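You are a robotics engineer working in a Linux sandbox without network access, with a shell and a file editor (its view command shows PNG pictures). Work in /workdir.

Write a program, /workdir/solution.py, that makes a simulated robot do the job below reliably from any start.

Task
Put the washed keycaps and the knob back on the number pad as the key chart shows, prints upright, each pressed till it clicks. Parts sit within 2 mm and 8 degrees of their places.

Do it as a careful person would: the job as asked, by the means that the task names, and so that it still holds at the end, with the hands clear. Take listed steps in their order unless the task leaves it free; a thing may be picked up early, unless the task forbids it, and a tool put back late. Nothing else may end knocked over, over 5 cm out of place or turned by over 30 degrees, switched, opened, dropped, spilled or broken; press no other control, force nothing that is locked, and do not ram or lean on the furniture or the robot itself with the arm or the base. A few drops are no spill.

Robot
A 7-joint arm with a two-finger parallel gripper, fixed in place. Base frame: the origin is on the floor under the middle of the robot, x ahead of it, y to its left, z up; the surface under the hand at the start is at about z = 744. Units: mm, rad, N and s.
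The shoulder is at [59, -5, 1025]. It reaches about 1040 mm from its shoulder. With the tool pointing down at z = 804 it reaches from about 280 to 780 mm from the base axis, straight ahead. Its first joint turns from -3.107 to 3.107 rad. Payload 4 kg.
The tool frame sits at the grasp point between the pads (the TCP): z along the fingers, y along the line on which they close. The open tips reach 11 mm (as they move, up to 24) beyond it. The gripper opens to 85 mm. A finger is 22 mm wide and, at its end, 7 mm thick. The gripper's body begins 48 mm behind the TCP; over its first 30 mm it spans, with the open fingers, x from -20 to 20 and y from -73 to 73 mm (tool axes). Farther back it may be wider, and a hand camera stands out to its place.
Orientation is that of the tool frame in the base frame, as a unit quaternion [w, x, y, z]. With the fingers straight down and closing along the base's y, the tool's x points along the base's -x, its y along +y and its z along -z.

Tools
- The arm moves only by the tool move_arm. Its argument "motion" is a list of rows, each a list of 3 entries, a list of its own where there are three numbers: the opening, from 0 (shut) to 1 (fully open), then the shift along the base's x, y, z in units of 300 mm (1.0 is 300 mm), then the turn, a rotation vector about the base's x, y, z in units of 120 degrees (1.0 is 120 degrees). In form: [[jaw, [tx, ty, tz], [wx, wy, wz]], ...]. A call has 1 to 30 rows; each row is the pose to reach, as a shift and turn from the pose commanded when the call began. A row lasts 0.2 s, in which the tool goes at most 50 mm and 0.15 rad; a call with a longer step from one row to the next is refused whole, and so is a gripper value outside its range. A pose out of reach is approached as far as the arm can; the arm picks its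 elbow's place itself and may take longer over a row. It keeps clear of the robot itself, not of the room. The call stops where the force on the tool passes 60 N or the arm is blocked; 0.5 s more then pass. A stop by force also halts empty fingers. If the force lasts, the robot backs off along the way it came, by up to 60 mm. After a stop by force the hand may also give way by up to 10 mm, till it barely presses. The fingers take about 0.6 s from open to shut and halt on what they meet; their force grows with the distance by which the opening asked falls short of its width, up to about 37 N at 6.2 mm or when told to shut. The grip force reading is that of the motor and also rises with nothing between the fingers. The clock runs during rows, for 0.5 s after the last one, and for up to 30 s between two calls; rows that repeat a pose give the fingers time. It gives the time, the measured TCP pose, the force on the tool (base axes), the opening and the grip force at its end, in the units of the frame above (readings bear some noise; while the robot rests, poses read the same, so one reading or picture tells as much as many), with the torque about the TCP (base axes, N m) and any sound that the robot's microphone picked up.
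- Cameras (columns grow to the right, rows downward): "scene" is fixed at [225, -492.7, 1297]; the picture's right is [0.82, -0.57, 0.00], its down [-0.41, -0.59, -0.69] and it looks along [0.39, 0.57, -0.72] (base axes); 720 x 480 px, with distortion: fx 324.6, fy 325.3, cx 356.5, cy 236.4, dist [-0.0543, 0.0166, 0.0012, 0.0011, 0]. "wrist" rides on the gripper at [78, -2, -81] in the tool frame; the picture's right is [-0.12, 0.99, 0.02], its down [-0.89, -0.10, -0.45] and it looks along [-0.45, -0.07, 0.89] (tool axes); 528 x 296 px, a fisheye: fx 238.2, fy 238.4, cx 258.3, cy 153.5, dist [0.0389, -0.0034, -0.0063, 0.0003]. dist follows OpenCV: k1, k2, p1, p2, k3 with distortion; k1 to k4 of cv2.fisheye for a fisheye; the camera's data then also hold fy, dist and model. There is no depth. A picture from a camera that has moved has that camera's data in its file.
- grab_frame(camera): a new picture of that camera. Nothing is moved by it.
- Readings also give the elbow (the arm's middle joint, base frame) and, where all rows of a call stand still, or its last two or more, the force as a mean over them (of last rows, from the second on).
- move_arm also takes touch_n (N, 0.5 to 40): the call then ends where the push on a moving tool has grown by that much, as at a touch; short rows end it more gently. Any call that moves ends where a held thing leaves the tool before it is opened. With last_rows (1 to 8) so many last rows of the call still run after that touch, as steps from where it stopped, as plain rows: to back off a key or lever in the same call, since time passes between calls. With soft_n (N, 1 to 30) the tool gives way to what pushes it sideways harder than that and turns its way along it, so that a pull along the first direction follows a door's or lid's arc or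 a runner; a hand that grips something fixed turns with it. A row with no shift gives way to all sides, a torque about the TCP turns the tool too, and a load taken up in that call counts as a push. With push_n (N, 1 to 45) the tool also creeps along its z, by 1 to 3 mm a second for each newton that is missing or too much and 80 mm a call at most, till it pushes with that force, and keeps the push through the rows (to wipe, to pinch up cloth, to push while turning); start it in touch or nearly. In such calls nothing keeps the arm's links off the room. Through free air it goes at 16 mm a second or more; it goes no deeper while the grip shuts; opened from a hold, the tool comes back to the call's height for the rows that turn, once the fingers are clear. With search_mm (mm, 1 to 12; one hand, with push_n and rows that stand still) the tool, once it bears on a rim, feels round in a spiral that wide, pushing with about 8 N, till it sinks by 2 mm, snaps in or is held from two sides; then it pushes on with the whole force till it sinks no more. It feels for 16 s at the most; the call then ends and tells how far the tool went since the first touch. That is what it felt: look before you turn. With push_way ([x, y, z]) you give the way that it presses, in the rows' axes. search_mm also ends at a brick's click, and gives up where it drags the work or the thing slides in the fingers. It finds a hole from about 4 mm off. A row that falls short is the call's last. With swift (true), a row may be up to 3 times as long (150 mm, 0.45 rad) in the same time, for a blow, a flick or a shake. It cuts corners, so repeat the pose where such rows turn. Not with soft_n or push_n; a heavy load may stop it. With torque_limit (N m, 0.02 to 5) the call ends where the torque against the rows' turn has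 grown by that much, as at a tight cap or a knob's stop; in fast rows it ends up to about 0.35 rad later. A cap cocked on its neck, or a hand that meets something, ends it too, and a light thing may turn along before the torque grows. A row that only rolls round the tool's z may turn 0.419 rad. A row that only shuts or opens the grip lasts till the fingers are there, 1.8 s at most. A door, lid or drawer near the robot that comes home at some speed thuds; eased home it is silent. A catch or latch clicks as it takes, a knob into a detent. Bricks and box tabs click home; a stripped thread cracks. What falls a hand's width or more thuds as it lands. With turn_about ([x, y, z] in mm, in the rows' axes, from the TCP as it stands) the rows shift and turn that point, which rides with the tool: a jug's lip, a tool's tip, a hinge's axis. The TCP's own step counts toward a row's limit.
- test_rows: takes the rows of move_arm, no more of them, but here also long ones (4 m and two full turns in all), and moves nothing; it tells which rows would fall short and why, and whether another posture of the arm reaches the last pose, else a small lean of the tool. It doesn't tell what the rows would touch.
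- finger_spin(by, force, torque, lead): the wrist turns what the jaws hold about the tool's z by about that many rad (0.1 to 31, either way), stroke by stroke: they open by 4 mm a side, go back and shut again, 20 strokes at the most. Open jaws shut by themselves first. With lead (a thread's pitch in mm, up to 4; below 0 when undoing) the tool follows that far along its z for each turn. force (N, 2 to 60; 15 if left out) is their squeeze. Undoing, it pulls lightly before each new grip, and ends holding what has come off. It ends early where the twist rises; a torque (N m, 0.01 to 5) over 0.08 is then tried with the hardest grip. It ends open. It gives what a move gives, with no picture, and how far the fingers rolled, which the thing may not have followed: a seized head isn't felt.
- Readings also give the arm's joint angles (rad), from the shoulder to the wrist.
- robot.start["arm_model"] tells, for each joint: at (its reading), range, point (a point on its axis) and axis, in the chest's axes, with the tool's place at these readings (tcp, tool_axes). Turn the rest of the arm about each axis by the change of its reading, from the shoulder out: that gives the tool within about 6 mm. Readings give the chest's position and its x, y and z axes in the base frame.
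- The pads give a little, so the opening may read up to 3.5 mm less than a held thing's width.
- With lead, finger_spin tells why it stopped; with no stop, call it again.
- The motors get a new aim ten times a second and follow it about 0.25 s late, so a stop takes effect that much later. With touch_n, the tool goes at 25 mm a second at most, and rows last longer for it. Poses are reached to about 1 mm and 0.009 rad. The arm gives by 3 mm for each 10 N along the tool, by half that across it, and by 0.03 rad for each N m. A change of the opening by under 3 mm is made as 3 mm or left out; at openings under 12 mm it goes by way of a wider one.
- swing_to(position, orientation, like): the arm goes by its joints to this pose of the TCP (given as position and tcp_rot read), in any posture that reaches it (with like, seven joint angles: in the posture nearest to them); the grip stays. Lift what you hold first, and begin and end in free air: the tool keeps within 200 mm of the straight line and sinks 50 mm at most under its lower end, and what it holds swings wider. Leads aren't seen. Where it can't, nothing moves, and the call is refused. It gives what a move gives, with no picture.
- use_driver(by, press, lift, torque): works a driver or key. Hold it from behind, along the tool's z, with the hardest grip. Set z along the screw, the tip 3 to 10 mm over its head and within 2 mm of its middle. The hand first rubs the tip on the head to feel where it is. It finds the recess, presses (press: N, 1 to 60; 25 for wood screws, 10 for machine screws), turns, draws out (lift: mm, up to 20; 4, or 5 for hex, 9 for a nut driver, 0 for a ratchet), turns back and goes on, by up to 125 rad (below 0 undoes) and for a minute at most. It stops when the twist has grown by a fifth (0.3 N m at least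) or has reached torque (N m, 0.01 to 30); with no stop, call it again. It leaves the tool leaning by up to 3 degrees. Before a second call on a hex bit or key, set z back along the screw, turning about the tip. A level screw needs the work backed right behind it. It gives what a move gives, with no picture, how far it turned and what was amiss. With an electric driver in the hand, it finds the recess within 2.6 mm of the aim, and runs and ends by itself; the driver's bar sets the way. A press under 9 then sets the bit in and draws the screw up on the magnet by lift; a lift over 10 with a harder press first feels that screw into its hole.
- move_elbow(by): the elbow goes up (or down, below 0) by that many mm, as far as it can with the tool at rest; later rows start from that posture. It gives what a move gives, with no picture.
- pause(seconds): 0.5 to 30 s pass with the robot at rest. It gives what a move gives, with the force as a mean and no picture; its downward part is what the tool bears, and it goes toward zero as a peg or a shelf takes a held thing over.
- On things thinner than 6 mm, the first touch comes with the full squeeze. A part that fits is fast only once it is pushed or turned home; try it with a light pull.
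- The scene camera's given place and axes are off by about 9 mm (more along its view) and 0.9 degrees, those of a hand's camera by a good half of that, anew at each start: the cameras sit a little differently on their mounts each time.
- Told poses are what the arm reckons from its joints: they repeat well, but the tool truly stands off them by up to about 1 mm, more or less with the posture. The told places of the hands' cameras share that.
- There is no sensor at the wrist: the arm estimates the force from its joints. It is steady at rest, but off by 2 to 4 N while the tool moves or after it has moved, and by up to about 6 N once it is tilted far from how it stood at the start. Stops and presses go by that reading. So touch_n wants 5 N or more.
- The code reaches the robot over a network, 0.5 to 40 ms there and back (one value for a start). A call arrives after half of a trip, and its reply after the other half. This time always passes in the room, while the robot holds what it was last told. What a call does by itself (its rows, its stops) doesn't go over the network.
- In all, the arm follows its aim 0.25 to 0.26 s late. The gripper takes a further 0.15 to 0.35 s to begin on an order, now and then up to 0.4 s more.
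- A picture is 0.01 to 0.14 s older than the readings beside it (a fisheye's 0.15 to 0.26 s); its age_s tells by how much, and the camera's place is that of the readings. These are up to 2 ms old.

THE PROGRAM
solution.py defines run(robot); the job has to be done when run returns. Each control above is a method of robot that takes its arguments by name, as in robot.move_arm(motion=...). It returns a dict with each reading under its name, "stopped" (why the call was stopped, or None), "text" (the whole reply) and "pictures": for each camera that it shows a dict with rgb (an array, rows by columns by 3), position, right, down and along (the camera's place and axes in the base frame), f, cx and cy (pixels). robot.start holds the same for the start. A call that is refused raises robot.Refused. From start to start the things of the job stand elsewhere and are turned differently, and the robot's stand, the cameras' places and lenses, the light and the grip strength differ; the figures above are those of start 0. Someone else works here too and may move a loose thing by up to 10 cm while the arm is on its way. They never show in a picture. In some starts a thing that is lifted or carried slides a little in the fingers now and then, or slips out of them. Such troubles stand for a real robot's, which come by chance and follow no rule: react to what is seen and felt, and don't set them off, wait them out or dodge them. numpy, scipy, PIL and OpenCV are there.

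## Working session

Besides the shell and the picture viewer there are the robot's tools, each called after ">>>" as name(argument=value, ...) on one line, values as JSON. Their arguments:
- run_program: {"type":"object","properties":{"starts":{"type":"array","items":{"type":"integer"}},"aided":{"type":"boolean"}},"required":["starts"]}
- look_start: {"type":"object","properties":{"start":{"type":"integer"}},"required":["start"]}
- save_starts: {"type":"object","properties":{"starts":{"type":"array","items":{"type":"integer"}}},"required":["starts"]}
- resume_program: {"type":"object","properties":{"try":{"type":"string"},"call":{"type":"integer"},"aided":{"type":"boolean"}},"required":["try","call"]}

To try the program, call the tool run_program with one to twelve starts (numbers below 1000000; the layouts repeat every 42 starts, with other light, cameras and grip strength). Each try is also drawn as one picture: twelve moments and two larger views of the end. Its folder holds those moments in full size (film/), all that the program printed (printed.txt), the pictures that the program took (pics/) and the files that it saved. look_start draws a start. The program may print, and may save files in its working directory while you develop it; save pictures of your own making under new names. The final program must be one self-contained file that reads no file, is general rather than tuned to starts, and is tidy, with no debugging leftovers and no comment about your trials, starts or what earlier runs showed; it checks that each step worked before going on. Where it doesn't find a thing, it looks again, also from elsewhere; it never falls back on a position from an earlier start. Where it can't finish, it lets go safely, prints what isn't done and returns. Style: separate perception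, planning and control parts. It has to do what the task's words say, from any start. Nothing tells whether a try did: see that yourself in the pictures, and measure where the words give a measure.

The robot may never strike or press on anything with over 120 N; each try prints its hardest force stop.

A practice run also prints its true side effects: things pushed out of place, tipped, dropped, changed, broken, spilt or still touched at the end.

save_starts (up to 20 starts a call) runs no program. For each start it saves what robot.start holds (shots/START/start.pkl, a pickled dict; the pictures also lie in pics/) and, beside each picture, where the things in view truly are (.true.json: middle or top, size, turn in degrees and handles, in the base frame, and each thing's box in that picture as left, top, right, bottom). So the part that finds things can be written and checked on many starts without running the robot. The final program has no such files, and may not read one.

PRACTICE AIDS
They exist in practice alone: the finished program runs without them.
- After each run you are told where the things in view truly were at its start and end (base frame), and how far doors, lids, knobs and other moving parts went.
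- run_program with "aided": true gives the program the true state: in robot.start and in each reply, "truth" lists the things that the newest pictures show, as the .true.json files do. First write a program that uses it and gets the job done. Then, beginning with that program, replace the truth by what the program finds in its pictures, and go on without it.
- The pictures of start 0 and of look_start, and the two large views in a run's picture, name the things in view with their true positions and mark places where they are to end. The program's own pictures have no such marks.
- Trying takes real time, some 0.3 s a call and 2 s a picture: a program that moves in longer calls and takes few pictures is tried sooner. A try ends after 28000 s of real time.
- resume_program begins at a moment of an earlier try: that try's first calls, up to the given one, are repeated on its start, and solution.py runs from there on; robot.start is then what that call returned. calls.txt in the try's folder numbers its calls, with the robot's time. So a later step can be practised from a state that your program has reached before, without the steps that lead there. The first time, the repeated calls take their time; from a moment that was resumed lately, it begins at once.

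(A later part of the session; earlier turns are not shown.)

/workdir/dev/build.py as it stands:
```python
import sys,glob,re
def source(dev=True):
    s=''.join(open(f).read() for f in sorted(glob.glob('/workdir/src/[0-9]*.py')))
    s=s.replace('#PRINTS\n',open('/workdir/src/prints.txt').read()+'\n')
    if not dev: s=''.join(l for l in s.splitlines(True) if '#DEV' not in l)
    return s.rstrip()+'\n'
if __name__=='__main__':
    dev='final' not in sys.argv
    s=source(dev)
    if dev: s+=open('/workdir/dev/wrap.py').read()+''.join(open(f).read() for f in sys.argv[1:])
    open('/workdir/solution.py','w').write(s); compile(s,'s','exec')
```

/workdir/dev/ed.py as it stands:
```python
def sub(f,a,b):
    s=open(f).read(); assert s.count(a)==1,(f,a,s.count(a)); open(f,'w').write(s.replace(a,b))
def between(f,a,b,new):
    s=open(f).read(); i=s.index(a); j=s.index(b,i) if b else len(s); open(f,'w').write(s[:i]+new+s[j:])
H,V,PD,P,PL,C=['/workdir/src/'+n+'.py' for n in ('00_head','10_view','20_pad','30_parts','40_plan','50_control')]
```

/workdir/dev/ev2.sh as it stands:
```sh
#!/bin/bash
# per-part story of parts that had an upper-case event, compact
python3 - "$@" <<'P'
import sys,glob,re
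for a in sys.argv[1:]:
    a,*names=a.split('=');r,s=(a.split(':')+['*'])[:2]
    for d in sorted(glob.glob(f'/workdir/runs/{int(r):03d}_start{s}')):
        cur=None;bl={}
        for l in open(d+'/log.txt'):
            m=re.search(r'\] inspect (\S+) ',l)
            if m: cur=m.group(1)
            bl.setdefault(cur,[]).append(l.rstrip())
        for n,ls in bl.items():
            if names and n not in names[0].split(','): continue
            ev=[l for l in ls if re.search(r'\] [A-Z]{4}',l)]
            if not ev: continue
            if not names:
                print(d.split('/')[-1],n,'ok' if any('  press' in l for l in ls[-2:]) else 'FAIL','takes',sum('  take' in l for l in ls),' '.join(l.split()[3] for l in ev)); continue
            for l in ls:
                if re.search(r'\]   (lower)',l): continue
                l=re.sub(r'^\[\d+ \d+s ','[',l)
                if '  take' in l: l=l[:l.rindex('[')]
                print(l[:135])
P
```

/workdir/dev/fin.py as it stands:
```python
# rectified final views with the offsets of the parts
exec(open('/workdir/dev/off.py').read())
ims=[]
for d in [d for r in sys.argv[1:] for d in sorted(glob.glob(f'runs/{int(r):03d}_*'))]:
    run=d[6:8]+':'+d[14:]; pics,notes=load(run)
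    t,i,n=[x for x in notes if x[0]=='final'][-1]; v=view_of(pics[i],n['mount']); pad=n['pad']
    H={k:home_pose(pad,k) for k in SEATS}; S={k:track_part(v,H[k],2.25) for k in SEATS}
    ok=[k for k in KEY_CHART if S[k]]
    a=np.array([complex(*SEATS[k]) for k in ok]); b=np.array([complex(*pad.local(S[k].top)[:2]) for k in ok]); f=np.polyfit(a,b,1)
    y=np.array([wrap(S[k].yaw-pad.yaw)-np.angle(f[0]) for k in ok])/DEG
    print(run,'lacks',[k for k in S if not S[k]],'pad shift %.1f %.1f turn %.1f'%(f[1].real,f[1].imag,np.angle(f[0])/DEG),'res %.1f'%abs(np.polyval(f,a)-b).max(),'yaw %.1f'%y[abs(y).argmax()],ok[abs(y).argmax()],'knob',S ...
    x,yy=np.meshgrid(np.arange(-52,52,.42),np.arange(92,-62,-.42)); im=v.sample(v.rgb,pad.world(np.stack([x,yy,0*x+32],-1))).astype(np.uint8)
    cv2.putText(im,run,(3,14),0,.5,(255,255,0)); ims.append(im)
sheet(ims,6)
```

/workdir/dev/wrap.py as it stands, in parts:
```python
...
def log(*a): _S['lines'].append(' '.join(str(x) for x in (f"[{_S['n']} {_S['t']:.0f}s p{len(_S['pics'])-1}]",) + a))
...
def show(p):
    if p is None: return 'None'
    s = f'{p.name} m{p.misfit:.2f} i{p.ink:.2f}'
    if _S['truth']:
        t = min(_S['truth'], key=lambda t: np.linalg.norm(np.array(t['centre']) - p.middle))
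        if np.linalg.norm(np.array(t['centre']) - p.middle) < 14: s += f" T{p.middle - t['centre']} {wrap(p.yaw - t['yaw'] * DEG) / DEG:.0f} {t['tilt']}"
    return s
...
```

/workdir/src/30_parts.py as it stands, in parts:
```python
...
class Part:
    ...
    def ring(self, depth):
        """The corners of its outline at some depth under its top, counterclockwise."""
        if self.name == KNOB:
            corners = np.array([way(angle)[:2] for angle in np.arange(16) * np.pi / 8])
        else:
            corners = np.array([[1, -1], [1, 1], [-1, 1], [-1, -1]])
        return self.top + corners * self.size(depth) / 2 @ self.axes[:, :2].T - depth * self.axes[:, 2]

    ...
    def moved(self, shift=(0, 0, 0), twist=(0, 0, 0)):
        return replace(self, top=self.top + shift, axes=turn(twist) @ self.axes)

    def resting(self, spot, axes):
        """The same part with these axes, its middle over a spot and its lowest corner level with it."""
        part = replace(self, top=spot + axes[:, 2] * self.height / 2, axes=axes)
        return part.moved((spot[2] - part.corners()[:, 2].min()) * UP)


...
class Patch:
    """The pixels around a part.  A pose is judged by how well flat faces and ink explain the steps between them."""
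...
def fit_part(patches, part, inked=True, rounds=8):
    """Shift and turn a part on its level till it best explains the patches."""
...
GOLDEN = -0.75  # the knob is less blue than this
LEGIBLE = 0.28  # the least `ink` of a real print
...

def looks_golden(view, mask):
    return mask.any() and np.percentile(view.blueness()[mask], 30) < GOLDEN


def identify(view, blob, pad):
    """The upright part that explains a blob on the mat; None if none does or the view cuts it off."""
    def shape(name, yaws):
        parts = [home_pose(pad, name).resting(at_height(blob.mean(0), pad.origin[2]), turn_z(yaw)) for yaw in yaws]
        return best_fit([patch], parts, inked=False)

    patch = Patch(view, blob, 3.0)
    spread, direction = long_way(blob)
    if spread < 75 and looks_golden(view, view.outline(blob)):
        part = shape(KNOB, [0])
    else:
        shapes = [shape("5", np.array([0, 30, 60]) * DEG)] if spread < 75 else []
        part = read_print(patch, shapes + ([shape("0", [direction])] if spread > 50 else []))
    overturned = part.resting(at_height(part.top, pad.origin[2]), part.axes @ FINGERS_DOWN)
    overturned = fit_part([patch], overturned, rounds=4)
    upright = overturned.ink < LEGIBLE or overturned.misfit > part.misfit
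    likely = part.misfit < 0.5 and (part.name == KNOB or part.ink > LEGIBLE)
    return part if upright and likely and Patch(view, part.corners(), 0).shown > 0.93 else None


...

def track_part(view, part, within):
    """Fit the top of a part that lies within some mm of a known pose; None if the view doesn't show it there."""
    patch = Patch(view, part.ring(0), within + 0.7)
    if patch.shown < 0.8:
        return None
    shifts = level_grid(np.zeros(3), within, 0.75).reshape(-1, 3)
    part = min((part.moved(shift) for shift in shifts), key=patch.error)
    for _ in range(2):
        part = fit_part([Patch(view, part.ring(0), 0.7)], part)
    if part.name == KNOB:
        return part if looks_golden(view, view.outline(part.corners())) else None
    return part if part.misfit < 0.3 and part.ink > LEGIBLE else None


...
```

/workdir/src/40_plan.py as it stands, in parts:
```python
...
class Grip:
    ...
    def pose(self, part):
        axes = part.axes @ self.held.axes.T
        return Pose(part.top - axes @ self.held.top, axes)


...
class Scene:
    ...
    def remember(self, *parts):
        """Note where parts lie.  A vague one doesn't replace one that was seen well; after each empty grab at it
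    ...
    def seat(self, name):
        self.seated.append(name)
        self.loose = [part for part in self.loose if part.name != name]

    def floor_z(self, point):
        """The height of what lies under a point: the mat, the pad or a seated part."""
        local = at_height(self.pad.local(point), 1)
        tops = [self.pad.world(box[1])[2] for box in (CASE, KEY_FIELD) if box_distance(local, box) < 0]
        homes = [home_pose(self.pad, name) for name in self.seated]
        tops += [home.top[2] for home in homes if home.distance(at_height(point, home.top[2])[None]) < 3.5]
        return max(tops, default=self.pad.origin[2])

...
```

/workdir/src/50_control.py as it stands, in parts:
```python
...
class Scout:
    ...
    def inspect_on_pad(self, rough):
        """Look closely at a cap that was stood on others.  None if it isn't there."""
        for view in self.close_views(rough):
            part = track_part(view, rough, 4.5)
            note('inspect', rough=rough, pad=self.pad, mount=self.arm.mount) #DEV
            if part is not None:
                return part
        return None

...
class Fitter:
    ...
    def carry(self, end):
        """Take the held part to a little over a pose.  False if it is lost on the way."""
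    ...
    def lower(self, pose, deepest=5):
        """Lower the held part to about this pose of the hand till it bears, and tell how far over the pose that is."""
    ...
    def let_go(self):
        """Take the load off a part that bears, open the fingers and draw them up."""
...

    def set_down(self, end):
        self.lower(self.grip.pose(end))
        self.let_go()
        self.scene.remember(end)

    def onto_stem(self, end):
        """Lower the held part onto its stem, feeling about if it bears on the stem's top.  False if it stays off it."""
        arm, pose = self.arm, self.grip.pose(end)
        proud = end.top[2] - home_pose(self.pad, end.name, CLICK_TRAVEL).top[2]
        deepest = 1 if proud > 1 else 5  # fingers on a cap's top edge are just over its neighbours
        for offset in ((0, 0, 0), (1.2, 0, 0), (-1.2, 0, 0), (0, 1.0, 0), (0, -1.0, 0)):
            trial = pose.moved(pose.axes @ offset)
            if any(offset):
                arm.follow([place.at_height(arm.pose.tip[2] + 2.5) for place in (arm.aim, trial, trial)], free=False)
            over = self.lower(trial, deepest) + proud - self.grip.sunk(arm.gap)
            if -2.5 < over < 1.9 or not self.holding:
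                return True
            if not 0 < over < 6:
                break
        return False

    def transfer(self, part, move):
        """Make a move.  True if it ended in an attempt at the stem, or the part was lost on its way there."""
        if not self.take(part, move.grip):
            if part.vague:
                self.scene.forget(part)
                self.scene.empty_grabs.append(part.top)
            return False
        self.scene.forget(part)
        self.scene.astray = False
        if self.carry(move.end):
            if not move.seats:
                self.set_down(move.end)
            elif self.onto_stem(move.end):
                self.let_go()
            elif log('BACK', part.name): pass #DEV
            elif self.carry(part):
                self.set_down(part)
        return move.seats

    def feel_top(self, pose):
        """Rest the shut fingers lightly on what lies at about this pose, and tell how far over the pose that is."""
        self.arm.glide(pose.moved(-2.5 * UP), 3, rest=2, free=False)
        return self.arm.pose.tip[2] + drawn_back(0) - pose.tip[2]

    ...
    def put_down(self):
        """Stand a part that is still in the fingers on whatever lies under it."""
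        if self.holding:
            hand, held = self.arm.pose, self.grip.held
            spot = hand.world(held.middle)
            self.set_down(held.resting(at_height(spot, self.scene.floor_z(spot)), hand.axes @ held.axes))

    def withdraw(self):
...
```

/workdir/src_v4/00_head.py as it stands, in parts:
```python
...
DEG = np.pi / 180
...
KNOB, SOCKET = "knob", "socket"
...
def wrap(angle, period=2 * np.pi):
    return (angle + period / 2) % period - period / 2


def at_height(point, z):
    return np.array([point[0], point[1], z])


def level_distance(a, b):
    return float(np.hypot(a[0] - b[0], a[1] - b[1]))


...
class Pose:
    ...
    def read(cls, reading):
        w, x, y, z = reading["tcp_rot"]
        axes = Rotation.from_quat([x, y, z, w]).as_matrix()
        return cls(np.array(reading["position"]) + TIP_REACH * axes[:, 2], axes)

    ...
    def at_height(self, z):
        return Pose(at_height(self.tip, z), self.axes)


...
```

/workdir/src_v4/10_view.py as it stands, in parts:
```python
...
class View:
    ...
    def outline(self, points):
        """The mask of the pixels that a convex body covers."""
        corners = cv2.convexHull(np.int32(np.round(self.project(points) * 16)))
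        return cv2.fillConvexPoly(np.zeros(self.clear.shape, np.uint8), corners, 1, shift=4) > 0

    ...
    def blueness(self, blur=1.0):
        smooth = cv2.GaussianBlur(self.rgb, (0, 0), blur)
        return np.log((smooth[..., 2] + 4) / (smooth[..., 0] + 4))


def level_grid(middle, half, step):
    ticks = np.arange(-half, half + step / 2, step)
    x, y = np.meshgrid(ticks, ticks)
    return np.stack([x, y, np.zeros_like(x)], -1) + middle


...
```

View /workdir/out/a.png

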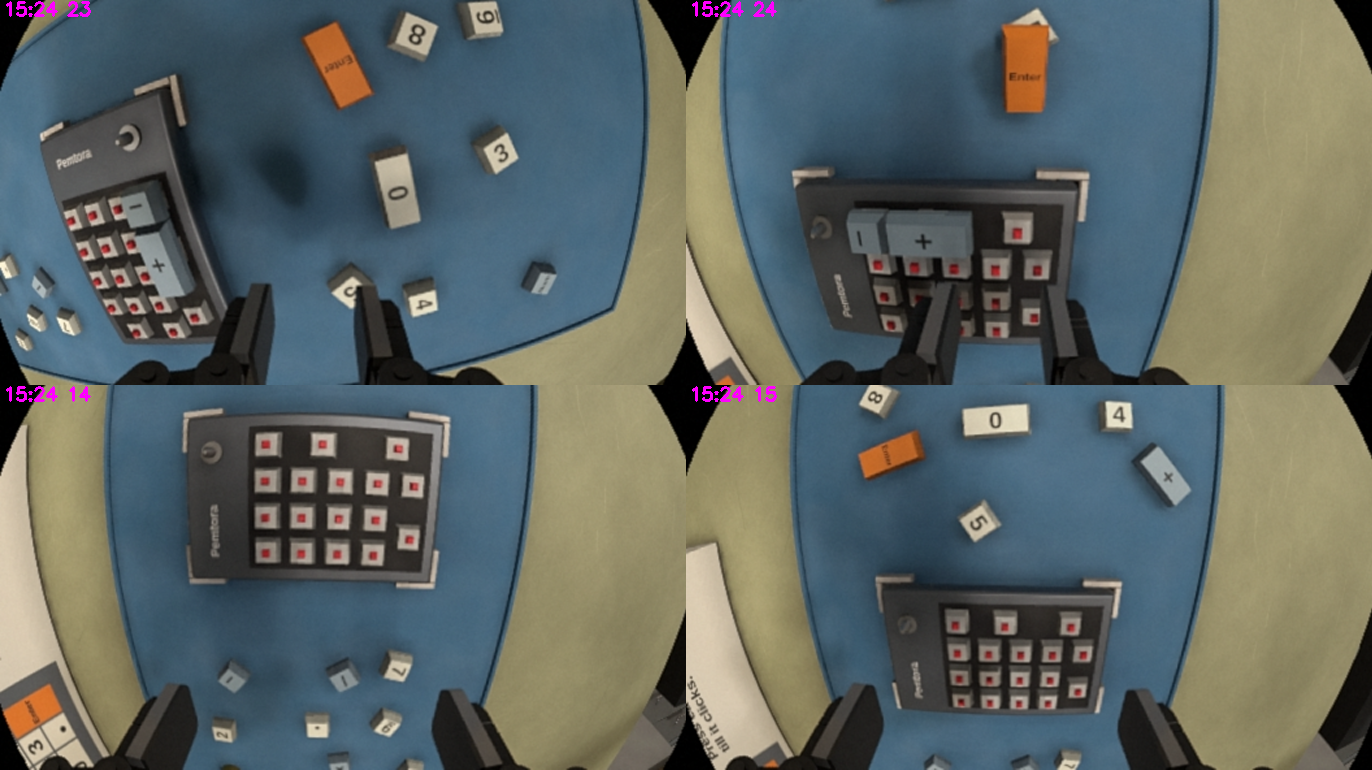

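```bash
cd /workdir && cat > /tmp/e.py <<'E'
exec(open('/workdir/dev/ed.py').read())
sub(P,'''def looks_golden(view, mask):
    return mask.any() and np.percentile(view.blueness()[mask], 30) < GOLDEN
''','''def golden_share(view, points):
    """How much of the outline of these points has the knob's colour."""
    mask = view.outline(points)
    return np.sum(view.blueness()[mask] < GOLDEN) / max(mask.sum(), 1)
''')
sub(P,'looks_golden(view, view.outline(blob)):','golden_share(view, blob) > 0.3:')
between(P,'def track_part','','''def track_cap(view, cap, within):
    """Fit the top of a cap that lies within some mm of a known pose; None if the view doesn't show it there."""
    patch = Patch(view, cap.ring(0), within + 0.7)
    if patch.shown < 0.8:
        return None
    shifts = level_grid(np.zeros(3), within, 0.75).reshape(-1, 3)
    cap = min((cap.moved(shift) for shift in shifts), key=patch.error)
    for _ in range(2):
        cap = fit_part([Patch(view, cap.ring(0), 0.7)], cap)
    return cap if cap.misfit < 0.3 and cap.ink > LEGIBLE else None


def seen_on_seat(view, seat):
    """The part as a view shows it on its seat; None unless it is there with its print upright."""
    if seat.name == KNOB:
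        log('  set knob', round(golden_share(view, seat.ring(0)), 2)) #DEV
        return seat if golden_share(view, seat.ring(0)) > 0.6 else None
    seen = track_cap(view, seat, 1.5)
    log('  set', show(seen), *(((seen.top - seat.top)[:2], round(wrap(seen.yaw - seat.yaw) / DEG, 1)) if seen else ())) #DEV
    if seen is None or level_distance(seen.top, seat.top) > 3 or abs(wrap(seen.yaw - seat.yaw)) > 8 * DEG:
        return None
    return seen


''')
sub(C,'track_part(view, rough, 4.5)','track_cap(view, rough, 4.5)')
between(C,'''        if self.carry(move.end):
            if not move.seats:''','    def feel_top','''        if self.carry(move.end):
            if self.onto_stem(move.end) if move.seats else self.onto_rest(move.end):
                self.let_go()
            else:
                log('BACK', part.name) #DEV
                self.put_back(part)
        return move.seats

''')
between(C,'    def set_down(self, end):','    def onto_stem','''    def onto_rest(self, end):
        """Lower the held part to where it is to wait.  False if something is in the way there."""
        free = self.lower(self.grip.pose(end)) < 7 or end.vague
        self.scene.remember(end if free else replace(end, vague=True))
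        return free

''')
sub(C,'''    def transfer(self, part, move):''','''    def put_back(self, part):
        if self.carry(part):
            self.onto_rest(part)
            self.let_go()

    def transfer(self, part, move):''')
sub(C,'''            self.set_down(held.resting(at_height(spot, self.scene.floor_z(spot)), hand.axes @ held.axes))
''','''            self.onto_rest(held.resting(at_height(spot, self.scene.floor_z(spot)), hand.axes @ held.axes))
            self.let_go()
''')
E
python3 /tmp/e.py; grep -n "set_down\|track_part\|looks_golden" src/*.py dev/hook*.py; sed -i 's/S={k:track_part(v,H\[k\],2.25) for k in SEATS}/S={k:track_cap(v,H[k],2.25) for k in KEY_CHART}/; s/.knob.,S\[KNOB\] and .*$/"knob",round(golden_share(v,H[KNOB].ring(0)),2))/' dev/fin.py; python3 dev/build.py dev/hook_drop.py; OMP_NUM_THREADS=1 python3 dev/fin.py 15
```

```text
15:24 lacks [] pad shift -0.0 -0.3 turn 0.3 res 0.1 yaw -1.1 8 knob 0.9
15:27 lacks [] pad shift -0.3 0.0 turn -0.1 res 0.1 yaw -2.0 1 knob 0.93
15:30 lacks [] pad shift -0.1 -0.2 turn 0.0 res 0.1 yaw 1.5 9 knob 0.89
15:33 lacks [] pad shift -0.3 0.4 turn 0.2 res 0.1 yaw 2.0 2 knob 0.87
```

>>> run_program(starts=[3,4,7,9,10,11], aided=true)

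```text
start 3: the program ran to its end; ended at 1306 s after 779 calls; force stops 0; side effects: none; picture: runs/016_start3/film.png
truly, at the start (base frame, mm): keycap middle [780.0, -237.0, 745.0], turned 105.0 degrees; keycap middle [641.0, -247.0, 745.0], turned 100.0 degrees; keycap middle [668.0, 20.0, 745.0], turned 18.0 degrees; keycap middle [588.0, 12.0, 745.0], turned 145.0 degrees; long keycap middle [649.0, -168.0, 745.0], turned 42.0 degrees; long keycap middle [730.0, -213.0, 745.0], turned 32.0 degrees; wide keycap middle [792.0, -162.0, 745.0], turned -154.0 degrees; keycap middle [745.0, 55.0, 745.0], turned -43.0 degrees; keycap middle [665.0, 171.0, 745.0], turned -59.0 degrees; keycap middle [772.0, -302.0, 745.0], turned -36.0 degrees; keycap middle [617.0, 93.0, 745.0], turned -149.0 degrees; keycap middle [661.0, -287.0, 745.0], turned 13.0 degrees; keycap middle [698.0, -298.0, 745.0], turned 41.0 degrees; keycap middle [689.0, -168.0, 745.0], turned -66.0 degrees; keycap middle [729.0, 88.0, 745.0], turned -8.0 degrees; keycap middle [592.0, 224.0, 745.0], turned -136.0 degrees
truly, at the end (base frame, mm): keycap middle [714.0, -40.0, 766.0], turned -84.0 degrees; keycap middle [716.0, -58.0, 766.0], turned -84.0 degrees; keycap middle [718.0, -77.0, 766.0], turned -84.0 degrees; keycap middle [720.0, -96.0, 766.0], turned -84.0 degrees; long keycap middle [692.0, -99.0, 766.0], turned -84.0 degrees; long keycap middle [654.0, -103.0, 766.0], turned -84.0 degrees; wide keycap middle [640.0, -57.0, 766.0], turned -85.0 degrees; keycap middle [643.0, -85.0, 766.0], turned -84.0 degrees; keycap middle [658.0, -46.0, 766.0], turned -83.0 degrees; keycap middle [660.0, -64.0, 766.0], turned -83.0 degrees; keycap middle [662.0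, -83.0, 766.0], turned -84.0 degrees; keycap middle [677.0, -44.0, 766.0], turned -84.0 degrees; keycap middle [679.0, -62.0, 766.0], turned -84.0 degrees; keycap middle [681.0, -81.0, 766.0], turned -84.0 degrees; keycap middle [695.0, -42.0, 766.0], turned -84.0 degrees; keycap middle [697.0, -60.0, 766.0], turned -83.0 degrees
All keycaps and the knob have clicked home.
{'DROP': 7, 'MISSET': 5, 'MISS': 1, 'NOGRIP': 2}

start 4: the program ran to its end; ended at 1885 s after 1178 calls; force stops 0; side effects: none; picture: runs/016_start4/film.png
truly, at the start (base frame, mm): keycap middle [121.0, -666.0, 758.0], turned -93.0 degrees; keycap middle [383.0, -527.0, 758.0], turned -86.0 degrees; keycap middle [103.0, -583.0, 758.0], turned -142.0 degrees; keycap middle [217.0, -581.0, 758.0], turned 133.0 degrees; long keycap middle [220.0, -657.0, 758.0], turned 149.0 degrees; long keycap middle [146.0, -613.0, 758.0], turned -79.0 degrees; wide keycap middle [172.0, -504.0, 758.0], turned -65.0 degrees; keycap middle [496.0, -493.0, 758.0], turned 17.0 degrees; keycap middle [454.0, -619.0, 758.0], turned 168.0 degrees; keycap middle [389.0, -456.0, 758.0], turned 122.0 degrees; keycap middle [463.0, -539.0, 758.0], turned -107.0 degrees; keycap middle [518.0, -429.0, 758.0], turned 26.0 degrees; keycap middle [170.0, -674.0, 758.0], turned -63.0 degrees; keycap middle [422.0, -482.0, 758.0], turned 14.0 degrees; keycap middle [413.0, -589.0, 758.0], turned 160.0 degrees; keycap middle [88.0, -528.0, 758.0], turned -130.0 degrees
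truly, at the end (base frame, mm): keycap middle [242.0, -603.0, 761.0], turned -34.0 degrees; keycap middle [308.0, -585.0, 778.0], turned -168.0 degrees; keycap middle [290.0, -589.0, 778.0], turned -168.0 degrees; keycap middle [272.0, -593.0, 778.0], turned -168.0 degrees; long keycap middle [266.0, -566.0, 778.0], turned -168.0 degrees; long keycap middle [258.0, -530.0, 778.0], turned -168.0 degrees; wide keycap middle [301.0, -511.0, 778.0], turned -168.0 degrees; keycap middle [274.0, -517.0, 778.0], turned -168.0 degrees; keycap middle [314.0, -527.0, 778.0], turned -167.0 degrees; keycap middle [296.0, -531.0, 778.0], turned -168.0 degrees; keycap middle [278.0, -535.0, 778.0], turned -168.0 degrees; keycap middle [318.0, -545.0, 778.0], turned -168.0 degrees; keycap middle [300.0, -549.0, 778.0], turned -168.0 degrees; keycap middle [282.0, -553.0, 778.0], turned -167.0 degrees; keycap middle [322.0, -563.0, 778.0], turned -168.0 degrees; keycap middle [304.0, -567.0, 778.0], turned -167.0 degrees
Not on the pad: Num
{'DROP': 9, 'MISSET': 7, 'NOMOVE': 2, 'NOGRIP': 19, 'MISS': 14, 'TIRED': 1, 'SQUARE': 2}

start 7: the program ran to its end; ended at 1162 s after 715 calls; force stops 0; side effects: none; picture: runs/016_start7/film.png
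truly, at the start (base frame, mm): keycap middle [707.0, -108.0, 743.0], turned 85.0 degrees; keycap middle [527.0, -339.0, 743.0], turned -75.0 degrees; keycap middle [666.0, -371.0, 743.0], turned 108.0 degrees; keycap middle [504.0, -382.0, 743.0], turned -80.0 degrees; long keycap middle [550.0, -263.0, 743.0], turned -148.0 degrees; long keycap middle [658.0, -296.0, 743.0], turned 55.0 degrees; wide keycap middle [606.0, -339.0, 743.0], turned -117.0 degrees; keycap middle [590.0, -15.0, 743.0], turned -111.0 degrees; keycap middle [587.0, -87.0, 743.0], turned -148.0 degrees; keycap middle [634.0, -388.0, 743.0], turned 113.0 degrees; keycap middle [590.0, -296.0, 743.0], turned 164.0 degrees; keycap middle [677.0, 31.0, 743.0], turned 37.0 degrees; keycap middle [664.0, -101.0, 743.0], turned -151.0 degrees; keycap middle [585.0, -382.0, 743.0], turned 60.0 degrees; keycap middle [655.0, -55.0, 743.0], turned -68.0 degrees; keycap middle [615.0, 50.0, 743.0], turned 107.0 degrees
truly, at the end (base frame, mm): keycap middle [656.0, -170.0, 763.0], turned -103.0 degrees; keycap middle [651.0, -187.0, 763.0], turned -103.0 degrees; keycap middle [647.0, -205.0, 763.0], turned -103.0 degrees; keycap middle [643.0, -223.0, 763.0], turned -103.0 degrees; long keycap middle [616.0, -217.0, 763.0], turned -103.0 degrees; long keycap middle [581.0, -208.0, 763.0], turned -103.0 degrees; wide keycap middle [582.0, -162.0, 763.0], turned -103.0 degrees; keycap middle [576.0, -189.0, 763.0], turned -102.0 degrees; keycap middle [602.0, -157.0, 763.0], turned -103.0 degrees; keycap middle [598.0, -175.0, 763.0], turned -103.0 degrees; keycap middle [594.0, -193.0, 763.0], turned -103.0 degrees; keycap middle [620.0, -161.0, 763.0], turned -103.0 degrees; keycap middle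 [616.0, -179.0, 763.0], turned -103.0 degrees; keycap middle [612.0, -197.0, 763.0], turned -103.0 degrees; keycap middle [638.0, -165.0, 763.0], turned -103.0 degrees; keycap middle [634.0, -183.0, 763.0], turned -103.0 degrees
All keycaps and the knob have clicked home.
{'DROP': 8, 'MISSET': 5, 'NOGRIP': 1}

start 9: the program ran to its end; ended at 914 s after 564 calls; force stops 0; side effects: none; picture: runs/016_start9/film.png
truly, at the start (base frame, mm): keycap middle [700.0, 248.0, 751.0], turned -36.0 degrees; keycap middle [745.0, -163.0, 751.0], turned 111.0 degrees; keycap middle [655.0, -143.0, 751.0], turned -1.0 degrees; keycap middle [701.0, 313.0, 751.0], turned -19.0 degrees; long keycap middle [731.0, -101.0, 751.0], turned 98.0 degrees; long keycap middle [765.0, -31.0, 751.0], turned -71.0 degrees; wide keycap middle [624.0, -67.0, 751.0], turned -149.0 degrees; keycap middle [697.0, -43.0, 751.0], turned 156.0 degrees; keycap middle [809.0, -51.0, 751.0], turned 111.0 degrees; keycap middle [638.0, 167.0, 751.0], turned 65.0 degrees; keycap middle [600.0, 145.0, 751.0], turned 120.0 degrees; keycap middle [553.0, 203.0, 751.0], turned 42.0 degrees; keycap middle [662.0, -82.0, 751.0], turned 109.0 degrees; keycap middle [640.0, 290.0, 751.0], turned -123.0 degrees; keycap middle [632.0, 209.0, 751.0], turned -134.0 degrees; keycap middle [716.0, 175.0, 751.0], turned 82.0 degrees
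truly, at the end (base frame, mm): keycap middle [704.0, 105.0, 772.0], turned -76.0 degrees; keycap middle [709.0, 86.0, 772.0], turned -77.0 degrees; keycap middle [713.0, 68.0, 772.0], turned -76.0 degrees; keycap middle [728.0, 146.0, 754.0], turned 111.0 degrees; long keycap middle [690.0, 43.0, 772.0], turned -76.0 degrees; long keycap middle [653.0, 34.0, 772.0], turned -76.0 degrees; wide keycap middle [633.0, 78.0, 772.0], turned -76.0 degrees; keycap middle [640.0, 50.0, 772.0], turned -76.0 degrees; keycap middle [649.0, 91.0, 772.0], turned -75.0 degrees; keycap middle [654.0, 73.0, 772.0], turned -76.0 degrees; keycap middle [658.0, 55.0, 772.0], turned -76.0 degrees; keycap middle [667.0, 96.0, 772.0], turned -77.0 degrees; keycap middle [672.0, 77.0, 772.0], turned -77.0 degrees; keycap middle [676.0, 59.0, 772.0], turned -76.0 degrees; keycap middle [686.0, 100.0, 772.0], turned -75.0 degrees; keycap middle [690.0, 82.0, 772.0], turned -76.0 degrees
Not on the pad: -
{'DROP': 5, 'MISSET': 4, 'NOMOVE': 2, 'NOGRIP': 1, 'SQUARE': 1, 'STOPPED': 1, 'LOST': 1}

start 10: the program ran to its end; ended at 1122 s after 698 calls; force stops 0; side effects: none; picture: runs/016_start10/film.png
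truly, at the start (base frame, mm): keycap middle [101.0, -697.0, 743.0], turned -161.0 degrees; keycap middle [430.0, -614.0, 743.0], turned 49.0 degrees; keycap middle [140.0, -665.0, 743.0], turned -98.0 degrees; keycap middle [453.0, -528.0, 743.0], turned -157.0 degrees; long keycap middle [174.0, -513.0, 743.0], turned -89.0 degrees; long keycap middle [206.0, -643.0, 743.0], turned -51.0 degrees; wide keycap middle [159.0, -605.0, 743.0], turned -159.0 degrees; keycap middle [93.0, -534.0, 743.0], turned 176.0 degrees; keycap middle [126.0, -547.0, 743.0], turned -170.0 degrees; keycap middle [375.0, -500.0, 743.0], turned 99.0 degrees; keycap middle [499.0, -438.0, 743.0], turned 26.0 degrees; keycap middle [426.0, -453.0, 743.0], turned -59.0 degrees; keycap middle [495.0, -510.0, 743.0], turned -137.0 degrees; keycap middle [199.0, -570.0, 743.0], turned -172.0 degrees; keycap middle [411.0, -543.0, 743.0], turned 90.0 degrees; keycap middle [100.0, -599.0, 743.0], turned -19.0 degrees
truly, at the end (base frame, mm): keycap middle [326.0, -588.0, 763.0], turned -168.0 degrees; keycap middle [308.0, -592.0, 763.0], turned -168.0 degrees; keycap middle [291.0, -596.0, 763.0], turned -168.0 degrees; keycap middle [273.0, -600.0, 763.0], turned -168.0 degrees; long keycap middle [267.0, -573.0, 763.0], turned -168.0 degrees; long keycap middle [259.0, -537.0, 763.0], turned -168.0 degrees; wide keycap middle [302.0, -518.0, 763.0], turned -168.0 degrees; keycap middle [275.0, -524.0, 763.0], turned -167.0 degrees; keycap middle [315.0, -534.0, 763.0], turned -168.0 degrees; keycap middle [297.0, -538.0, 763.0], turned -168.0 degrees; keycap middle [279.0, -542.0, 763.0], turned -168.0 degrees; keycap middle [318.0, -552.0, 763.0], turned -167.0 degrees; keycap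 middle [301.0, -556.0, 763.0], turned -168.0 degrees; keycap middle [283.0, -560.0, 763.0], turned -168.0 degrees; keycap middle [322.0, -570.0, 763.0], turned -167.0 degrees; keycap middle [304.0, -574.0, 763.0], turned -168.0 degrees
All keycaps and the knob have clicked home.
{'DROP': 7, 'MISSET': 6, 'STOPPED': 2, 'LOST': 2}

start 11: the program ran to its end; ended at 1091 s after 642 calls; force stops 1, the hardest at 60 N; side effects: none; picture: runs/016_start11/film.png
truly, at the start (base frame, mm): keycap middle [681.0, -168.0, 743.0], turned -36.0 degrees; keycap middle [608.0, -278.0, 743.0], turned -176.0 degrees; keycap middle [689.0, -300.0, 743.0], turned 130.0 degrees; keycap middle [748.0, 184.0, 743.0], turned -44.0 degrees; long keycap middle [763.0, -140.0, 743.0], turned -65.0 degrees; long keycap middle [608.0, -161.0, 743.0], turned 95.0 degrees; wide keycap middle [681.0, -233.0, 743.0], turned -112.0 degrees; keycap middle [676.0, 60.0, 743.0], turned -86.0 degrees; keycap middle [750.0, 58.0, 743.0], turned 27.0 degrees; keycap middle [753.0, -283.0, 743.0], turned 131.0 degrees; keycap middle [690.0, 115.0, 743.0], turned -156.0 degrees; keycap middle [613.0, -215.0, 743.0], turned -7.0 degrees; keycap middle [756.0, -223.0, 743.0], turned 51.0 degrees; keycap middle [582.0, 99.0, 743.0], turned -89.0 degrees; keycap middle [684.0, 175.0, 743.0], turned -54.0 degrees; keycap middle [592.0, 49.0, 743.0], turned 18.0 degrees
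truly, at the end (base frame, mm): keycap middle [711.0, -32.0, 764.0], turned -87.0 degrees; keycap middle [692.0, -148.0, 746.0], turned 82.0 degrees; keycap middle [713.0, -70.0, 764.0], turned -87.0 degrees; keycap middle [714.0, -89.0, 764.0], turned -86.0 degrees; long keycap middle [686.0, -91.0, 764.0], turned -86.0 degrees; long keycap middle [648.0, -93.0, 764.0], turned -86.0 degrees; wide keycap middle [635.0, -46.0, 764.0], turned -86.0 degrees; keycap middle [637.0, -75.0, 764.0], turned -86.0 degrees; keycap middle [654.0, -36.0, 764.0], turned -86.0 degrees; keycap middle [655.0, -55.0, 764.0], turned -87.0 degrees; keycap middle [665.0, -79.0, 775.0], turned -88.0 degrees; keycap middle [673.0, -35.0, 764.0], turned -86.0 degrees; keycap middle [674.0, -54.0, 764.0], turned -86.0 degrees; keycap middle [675.0, -72.0, 764.0], turned -87.0 degrees; keycap middle [692.0, -33.0, 764.0], turned -86.0 degrees; keycap middle [693.0, -52.0, 764.0], turned -87.0 degrees
Stopped: the number pad isn't where it was
Not on the pad: /, 3, knob
{'DROP': 9, 'MISSET': 8, 'NOMOVE': 1, 'MISS': 1, 'NOGRIP': 1, 'STOPPED': 1, 'LOST': 1, 'SHIFTED': 1, 'GIVEUP': 1}
```

```bash
cd /workdir && export OMP_NUM_THREADS=1; dev/ev2.sh 16:9=- 16:11=/,3 | cut -c1-150; dev/ev2.sh 16:4=Num | head -24;  dev/ev2.sh 16 | cut -c1-150 | awk '$5>4 || $3=="FAIL"'; grep -B5 -A3 STOPPED runs/016_start11/log.txt | cut -c1-220
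```

```text
[p19] inspect - - m0.03 i1.57 T[0.  0.1 0.1] 0 0 moved [0.2 0.2 0. ] 0 lead 1.36
[p19]   take [ 0.   0.  -6.6] lean 0 roll -45 0.61 
[p19]   gap 16.5 16.7 36.5
[p19] DROP - [-49.3  56.7  70. ]
[p20]   set None
[p20] MISSET -
[p29] survey 18 lacks ['-'] vague [array([-66.9,  73.2])] unsure [('-', 0.0, 1.0)]
[p32] resting - m0.24 i0.01 T[-0.3 -0.7 -0.3] 90 104 99 [-63.   70.9  11. ]
[p32] inspect - - m0.24 i0.01 T[-0.3 -0.7 -0.3] 90 104 moved [-6.8 -6.1 -3.7] 177 lead 1.0  99
[p32] NOMOVE -
[p102] inspect - - m0.28 i0.01 T[-1.2 -0.6 -0.3] 90 104 moved [0.1 0.  0. ] 0 lead 1.0  99
[p102] NOMOVE -
[p103]   set + m0.03 i2.17 T[-0.3 -0.1 -0.2] -0 0 [-0.  0.] -0.0
[p103]   set Enter m0.04 i1.29 T[ 0.2  0.1 -0.2] 0 0 [0.  0.1] 0.5
[p103]   set x m0.03 i2.87 T[-0.3 -0.1 -0.2] -0 0 [-0.1 -0. ] 0.1
[p103]   set / m0.02 i2.62 T[-0.7  0.1 -0.2] 0 0 [ 0.1 -0.1] -0.6
[p103]   set Num m0.04 i1.82 T[-0.2 -0.7 -0.2] -0 0 [ 0.1 -0.2] 0.2
[p103]   set 6 m0.03 i2.73 T[ 0.2  0.  -0.2] 0 0 [0. 0.] 0.3
[p103]   set 5 m0.02 i2.92 T[-0.2  0.2 -0.2] -0 0 [ 0.1 -0. ] -0.8
[p103]   set 4 m0.03 i2.56 T[ 0.3 -0.5 -0.2] 0 0 [ 0.1 -0.1] -0.3
[p103]   set . m0.01 i2.92 T[-0.4  0.1 -0.2] -1 0 [0.  0.1] -0.4
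[p103]   set 0 m0.02 i2.69 T[ 0.  -0.5 -0.2] -0 0 [0.1 0.1] -0.2
[p103]   set 7 m0.03 i2.84 T[-0.4 -0.1 -0.2] -0 0 [ 0.1 -0.1] 1.1
[p103]   set 8 m0.02 i3.05 T[ 0.  -0.3 -0.2] -0 0 [ 0.  -0.1] 0.0
[p103]   set 9 m0.03 i2.96 [-0. -0.] 0.6
[p103]   set 1 m0.03 i2.54 T[ 0.   0.1 -0.2] -0 0 [ 0.1 -0. ] 1.0
[p103]   set 2 m0.02 i3.04 T[-0.5 -0.2 -0.2] -0 0 [0. 0.] 0.0
[p103]   set 3 m0.02 i3.07 T[-0.1 -0.5 -0.2] -1 0 [0. 0.] -0.3
[p103]   set knob 0.92
[p103] cpu 60
[p42] inspect / / m0.07 i1.66 T[ 0.7 -0.9  0.9] -1 0 moved [ 0.  -0.3  0. ] 0 lead 0.29
[p42]   take [ 0.   0.  -6.7] lean 0 roll 30 0.61 
[p42]   gap 16.7 16.8 32.3
[p42] DROP / [56.3  3.7 69.1]
[p43]   set None
[p43] MISSET /
[p44]   set - m0.04 i2.16 T[ 0.5 -0.8  0.9] -1 0 [0.3 0.1] -0.1
[p44]   set + m0.06 i1.83 T[-0.  -0.8  0.9] -0 0 [ 0.3 -0. ] 0.5
[p44]   set Enter m0.09 i0.91 T[ 0.1 -0.3  0.9] -0 0 [ 0.5 -0.2] 0.2
[p44]   set x m0.03 i3.05 T[ 0.2 -0.8  0.9] -1 0 [0.2 0.1] -0.2
[p45]   set - m0.04 i2.13 T[ 0.5 -0.8  0.9] -1 0 [0.3 0.2] -0.0
[p45]   set + m0.06 i1.76 T[-0.1 -0.7  0.9] -0 0 [0.3 0. ] 0.5
[p45]   set Enter m0.08 i0.95 T[ 0.1 -0.2  0.9] -0 0 [ 0.5 -0.2] 0.2
[p45]   set x m0.03 i2.97 T[ 0.1 -0.8  0.9] -1 0 [0.1 0.2] -0.3
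[p52] survey 14 lacks ['/'] vague [array([84.8, 13. ])] unsure [('/', 0.0, 1.0), ('knob', 0.29, 1.0)]
[p55] resting / m0.27 i0.00 T[-0.3 -1.3  0.5] 179 104 99 [86.7 12.5 11. ]
[p55] inspect / / m0.27 i0.00 T[-0.3 -1.3  0.5] 179 104 moved [-6.2 -0.7 -3.7] -90 lead 1.0  99
[p55] NOMOVE /
[p121] inspect 3 3 m0.05 i2.29 T[ 0.8 -1.4  0.9] -0 0 moved [ 0.3 -0.3  0. ] 0 lead 1.11
[p121]   take [ 0.   0.  -7.8] lean 0 roll 13 0.7 
[p121]   gap 17.0 17.5 32.0
[p121] DROP 3 [13.2 -7.8 69.5]
[p122]   set - m0.06 i1.65 T[ 1.1 -0.4  0.9] -0 0 [1.  0.6] 0.1
[p122]   set None
[p122]   set None
[p122]   set x m0.04 i2.64 T[ 0.8 -0.4  0.9] 1 0 [0.8 0.6] 0.0
[p122]   set Num m0.09 i1.55 T[ 0.4 -0.3  0.9] -0 0 [0.7 0.7] -0.6
[p122]   set None
[p122] SHIFTED 4 None
[p122] GIVEUP the number pad isn't where it was
[p122] cpu 99
[p50] inspect Num Num m0.07 i1.41 T[1.5 0.3 0.6] 0 0 moved [ 0.2 -0.4  0. ] 0 lead 1.1
[p50]   take [ 0.   0.  -6.5] lean 0 roll -8 0.61 
[p50]   gap 16.2 16.3 17.8
[p50] DROP Num [53.1 51.6 69.8]
[p51]   set None
[p51] MISSET Num
[p52]   set - m0.05 i1.65 T[1.1 0.6 0.9] 0 0 [0.6 0.4] 0.1
[p52]   set + m0.03 i2.33 T[1.1 0.6 0.9] 0 0 [0.5 0.4] 0.1
[p52]   set Enter m0.06 i0.85 T[1.4 0.6 0.9] 0 0 [0.5 0.2] 0.1
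[p52]   set x m0.05 i2.26 T[1.1 0.5 0.9] -0 0 [0.6 0.4] -0.5
[p52]   set / m0.03 i2.47 T[1.  0.4 0.9] 0 0 [0.4 0.3] 0.2
[p53]   set - m0.06 i1.58 T[1.1 0.6 0.9] 0 0 [0.6 0.3] 0.1
[p53]   set + m0.03 i2.38 T[1.1 0.6 0.9] 0 0 [0.5 0.3] 0.1
[p53]   set Enter m0.06 i1.03 T[1.4 0.6 0.9] 0 0 [0.5 0.2] -0.0
[p53]   set x m0.05 i2.18 T[1.1 0.5 0.9] -0 0 [0.6 0.4] -0.4
[p53]   set / m0.03 i2.61 T[1.  0.3 0.9] 0 0 [0.5 0.3] -0.0
[p56] resting Num m0.16 i0.00 T[ 1.2 -0.5  0.1] -89 104 99 [64.5 42.  11. ]
[p56] inspect Num Num m0.16 i0.00 T[ 1.2 -0.5  0.1] -89 104 moved [ 0.4 -5.3 -3.6] -89 lead 1.0  99
[p56] NOMOVE Num
[p272] inspect Num Num m0.00 i0.00 T[-5.3  9.3 -2.4] -6 104 moved [-9.9  9.6  0. ] -30 lead 1.0 vague
[p272]   take [ 0.   0.  -9.7] lean 0 roll -46 0.87 
[p272] MISS [ 6.6 -5.  11.8] [ 4.5 -2.7 13.5] [-1.133, 0.977, 0.349, 1.169, -0.353, 1.026, -0.574]
[p272] NOGRIP Num [ 6.6 -5.  11.8]
[p273]   set - m0.02 i2.52 T[0.4 0.3 0.9] 0 0 [-0.1  0. ] -0.0
016_start10 knob FAIL takes 7 DROP MISSET STOPPED LOST
016_start11 / FAIL takes 1 DROP MISSET NOMOVE
016_start11 6 ok takes 5 DROP MISSET
016_start11 4 ok takes 5 DROP MISSET MISS
016_start11 . ok takes 5 DROP MISSET NOGRIP STOPPED LOST
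016_start11 3 FAIL takes 1 DROP SHIFTED GIVEUP
016_start3 9 ok takes 5 DROP
016_start3 2 ok takes 6 DROP
016_start3 knob FAIL takes 3 DROP MISSET
016_start4 Num FAIL takes 7 DROP MISSET NOMOVE MISS NOGRIP MISS NOGRIP MISS NOGRIP NOMOVE
016_start4 4 ok takes 7 DROP MISSET NOGRIP NOGRIP NOGRIP NOGRIP NOGRIP
016_start4 9 FAIL takes 14 DROP MISS NOGRIP MISS NOGRIP MISS NOGRIP MISS NOGRIP MISS NOGRIP MISS NOGRIP MISS NOGRIP MISS NOGRIP MISS NOGRIP MISS NOGRI
016_start4 knob FAIL takes 2 DROP MISSET
016_start7 knob FAIL takes 3 DROP MISSET
016_start9 - FAIL takes 1 DROP MISSET NOMOVE NOMOVE
016_start9 1 ok takes 5 DROP
016_start9 knob FAIL takes 2 DROP MISSET
[410 696s p88]   set 6 m0.05 i2.51 T[ 0.7 -1.1  0.9] 0 0 [0.7 0.2] -0.2
[410 696s p88] change 492 [-34.1 -22.3  25. ]
[410 696s p88] inspect . . m0.00 i0.00 T[ 4.6 -3.8  5.9] 91 43 moved [0. 0. 0.] 0 lead 1.0 vague 
[411 700s p88]   take [ 0.   0.  -4.5] lean 0 roll -55 0.39 [-0.01, 0.887, 0.094, 1.248, -0.087, 1.011, -0.899]
[413 702s p88]   gap 15.9 10.8 81.2
[414 703s p88] STOPPED stopped in row 1: the force on the tool passed its limit at 60 N (the readings are from after the stop); the commanded pose is now the measured one [] [-0.014, 0.911, 0.094, 1.246, -0.091, 1.002, -
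[415 704s p88] LOST . 0.0 [-31.2 -22.4  38. ]
[418 707s p89]   set - m0.04 i2.18 T[ 0.6 -0.4  0.9] 0 0 [1.4 0.5] -0.3
[418 707s p89]   set + m0.06 i1.71 T[ 1.1 -0.2  0.9] -1 0 [1.4 0.5] -0.1
```

```bash
cd /workdir && export OMP_NUM_THREADS=1; dev/ev2.sh 16:4=9,4 | grep -v "  set " | cut -c1-130 | head -64; dev/ev2.sh 16:4=9 | grep -v "  set " | cut -c1-130 | tail -24
```

```text
[p68] inspect 4 4 m0.03 i2.61 T[0.2 0.9 0.6] 1 0 moved [0.3 0.2 0. ] 0 lead 2.36
[p68]   take [ 0.   0.  -6.5] lean 0 roll -110 0.61 
[p68]   gap 16.2 16.3 17.1
[p68] DROP 4 [-55.9  -6.   69.8]
[p69] MISSET 4
[p71] change 800 [-6.9  7.2 25. ]
[p71] inspect 4 4 m0.00 i0.00 moved [0. 0. 0.] 0 lead 1.0 vague
[p71]   take [ 0.   0.  -9.7] lean 0 roll -101 0.87 
[p71]   gap 17.1 0.0 37.7
[p71] NOGRIP 4 [-0.   0.2 -0.2]
[p72] change 1644 [ 0.6  0.6 25. ]
[p72] inspect 4 4 m0.00 i0.00 T[ 6.7  1.2 11.6] -179 0 moved [0. 0. 0.] 0 lead 1.0 vague
[p72]   take [ 0.   0.  -9.7] lean 0 roll -99 0.87 
[p72]   gap 17.1 0.0 37.8
[p72] NOGRIP 4 [ 0.1  0.1 -0.4]
[p73] change 1769 [ 0.3  1.7 25. ]
[p73] inspect 4 4 m0.00 i0.00 T[ 7.1  0.4 11.6] -178 0 moved [0. 0. 0.] 0 lead 1.0 vague
[p73]   take [ 0.   0.  -9.7] lean 0 roll -99 0.87 
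[p73]   gap 17.1 0.0 37.8
[p73] NOGRIP 4 [ 0.2  0.2 -0.4]
[p74] change 293 [-12.4   5.9  25. ]
[p74] inspect 4 4 m0.00 i0.00 T[ 0.9 -4.9 11.6] 180 0 moved [0. 0. 0.] 0 lead 1.0 vague
[p74]   take [ 0.   0.  -9.7] lean 0 roll -102 0.87 
[p74]   gap 17.1 0.0 37.9
[p74] NOGRIP 4 [0.5 0.2 0.1]
[p75] change 1019 [-1.9 -3.5 25. ]
[p75] inspect 4 4 m0.00 i0.00 moved [0. 0. 0.] 0 lead 1.0 vague
[p75]   take [ 0.   0.  -9.7] lean 0 roll -56 0.87 
[p75]   gap 17.1 0.0 37.3
[p75] NOGRIP 4 [-0.4 -0.1  0.2]
[p76] change 1260 [-3.2 -1.8 25. ]
[p83] survey 11 lacks [] vague [] unsure [('knob', 0.33, 1.0), ('Num', 0.08, 0.02)]
[p84] inspect 4 4 m0.03 i2.41 T[1.1 0.  0.6] 0 0 moved [ 0.  -0.1  0. ] 0 lead 2.17
[p84]   take [ 0.   0.  -6.5] lean 0 roll -11 0.61 
[p84]   gap 16.2 16.3 17.3
[p85]   press 4 -0.3 36.0 [ 1.  -0.4 34.1] after -1.2
[p108] inspect 9 9 m0.03 i2.90 moved [-0.3 -0.3  0. ] 0 lead 2.15
[p108]   take [ 0.   0.  -7.5] lean 0 roll -102 0.7 
[p108]   gap 16.5 16.8 17.9
[p108] DROP 9 [ 51.7 -13.1  69.9]
[p116] survey 5 lacks ['Num', '9'] vague [array([63.6, 40.7])] unsure [('9', 0.0, 1.0), ('knob', 0.35, 1.0)]
[p119] resting 9 m0.70 i0.00 0 [71.  31.9 11. ]
[p119] inspect 9 9 m0.00 i0.00 T[-7.9  8.5 -2.4] -11 104 moved [-8.8  6.9  0. ] -33 lead 1.0 vague
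[p119]   take [-3.   0.  -9.7] lean 0 roll -49 0.84 
[p119] MISS [ 7.2 -5.6 12.5] [ 5.7 -3.5 13.7] [-1.346, 0.986, -0.11, 1.119, 0.089, 1.016, -0.897]
[p119] NOGRIP 9 [ 7.2 -5.6 12.5]
[p127] survey 5 lacks ['Num', '9'] vague [array([63.1, 42.7])] unsure [('9', 0.0, 1.0), ('knob', 0.31, 1.0)]
[p130] resting 9 m0.70 i0.00 99 [71.3 31.5 11. ]
[p130] inspect 9 9 m0.00 i0.00 T[-7.4  8.7 -2.4] -9 104 moved [-10.1   9.    0. ] -31 lead 1.0 vague
[p130]   take [-3.   0.  -9.7] lean 0 roll -47 0.84 
[p130] MISS [ 7.7 -5.6 12.1] [ 6.  -1.6 13. ] [-1.351, 0.984, -0.119, 1.124, 0.099, 1.011, -0.876]
[p130] NOGRIP 9 [ 7.7 -5.6 12.1]
[p138] survey 5 lacks ['Num', '9'] vague [array([63.6, 42.4])] unsure [('9', 0.0, 1.0), ('knob', 0.35, 1.0)]
[p141] resting 9 m0.69 i0.00 99 [71.8 31.2 11. ]
[p141] inspect 9 9 m0.00 i0.00 T[-7.9  8.9 -2.4] -8 104 moved [-10.    8.9   0. ] -31 lead 1.0 vague
[p141]   take [ 0.   0.  -9.7] lean 0 roll 43 0.87 
[p141] MISS [-0.2 -0.1  6. ] [-1.4  2.7  8.5] [-1.504, 1.045, -0.475, 1.114, 0.457, 1.086, 0.489]
[p141] NOGRIP 9 [-0.2 -0.1  6. ]
[p149] survey 5 lacks ['Num', '9'] vague [array([64.1, 42.6])] unsure [('9', 0.0, 1.0), ('knob', 0.32, 1.0)]
[p152] resting 9 m0.70 i0.01 0 [71.9 31.2 11. ]
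[p152] inspect 9 9 m0.00 i0.00 T[-8.   8.9 -2.4] -8 104 moved [-9.7  9.1  0. ] -31 lead 1.0 vague
[p152]   take [ 0.   0.  -9.7] lean 0 roll 43 0.87 
[p152] MISS [ 0.2 -0.9  6.1] [-1.4  1.4  8. ] [-1.508, 1.047, -0.483, 1.115, 0.466, 1.084, 0.476]
[p152] NOGRIP 9 [ 0.2 -0.9  6.1]
[p207] NOGRIP 9 [-0.2 -0.7  6. ]
[p215] survey 5 lacks ['Num', '9'] vague [array([64.9, 40.8])] unsure [('9', 0.0, 1.0), ('knob', 0.34, 1.0)]
[p218] resting 9 m0.69 i0.02 0 [71.7 28.7 11. ]
[p218] inspect 9 9 m0.00 i0.00 T[-5.3  9.3 -2.4] -3 104 moved [-8.9 10.   0. ] -32 lead 1.0 vague
[p218]   take [ 0.   0.  -9.7] lean 0 roll 44 0.87 
[p218] MISS [ 0.  -1.   6.3] [-2.3  1.1  8.8] [-1.529, 1.051, -0.534, 1.131, 0.52, 1.084, 0.456]
[p218] NOGRIP 9 [ 0.  -1.   6.3]
[p226] survey 5 lacks ['Num', '9'] vague [array([65. , 40.7])] unsure [('9', 0.0, 1.0)]
[p229] resting 9 m0.69 i0.01 0 [71.2 29.  11. ]
[p229] inspect 9 9 m0.00 i0.00 T[-5.8  9.2 -2.4] -4 104 moved [-8.4  9.8  0. ] -32 lead 1.0 vague
[p229]   take [-3.   0.  -9.7] lean 0 roll -47 0.84 
[p229] MISS [ 0.7 -0.9  8.3] [-0.1  2.7 11.4] [-1.384, 0.997, -0.199, 1.126, 0.201, 1.035, -0.935]
[p229] NOGRIP 9 [ 0.7 -0.9  8.3]
[p229] TIRED 9
[p340] inspect 9 9 m0.04 i2.63 moved [-0.  -0.1  0. ] 0 lead 1.81
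[p340]   take [ 0.   0.  -7.5] lean 0 roll -87 0.7 
[p340]   gap 16.5 16.8 17.6
[p340]   elbow [-1.529, 1.011, -0.756, 1.201, 0.681, 1.176, 0.981] [-1.34, 0.908, -0.311, 1.206, 0.278, 1.068, 1.225]
[p341] inspect 9 9 m0.04 i2.87 T[ 1.1  0.4 11.6] -0 0 moved [0.3 0.2 0. ] 1 lead 1.0
[p341]   take [ 0.   0.  -2.4] lean 0 roll 81 0.22 
[p341]   gap 14.8 13.9 20.0
[p342] SQUARE 9 3.0
[p342]   press 9 -0.1 29.0 [ 2.2 -1.7 28. ] after -1.6
[p343] cpu 259
```

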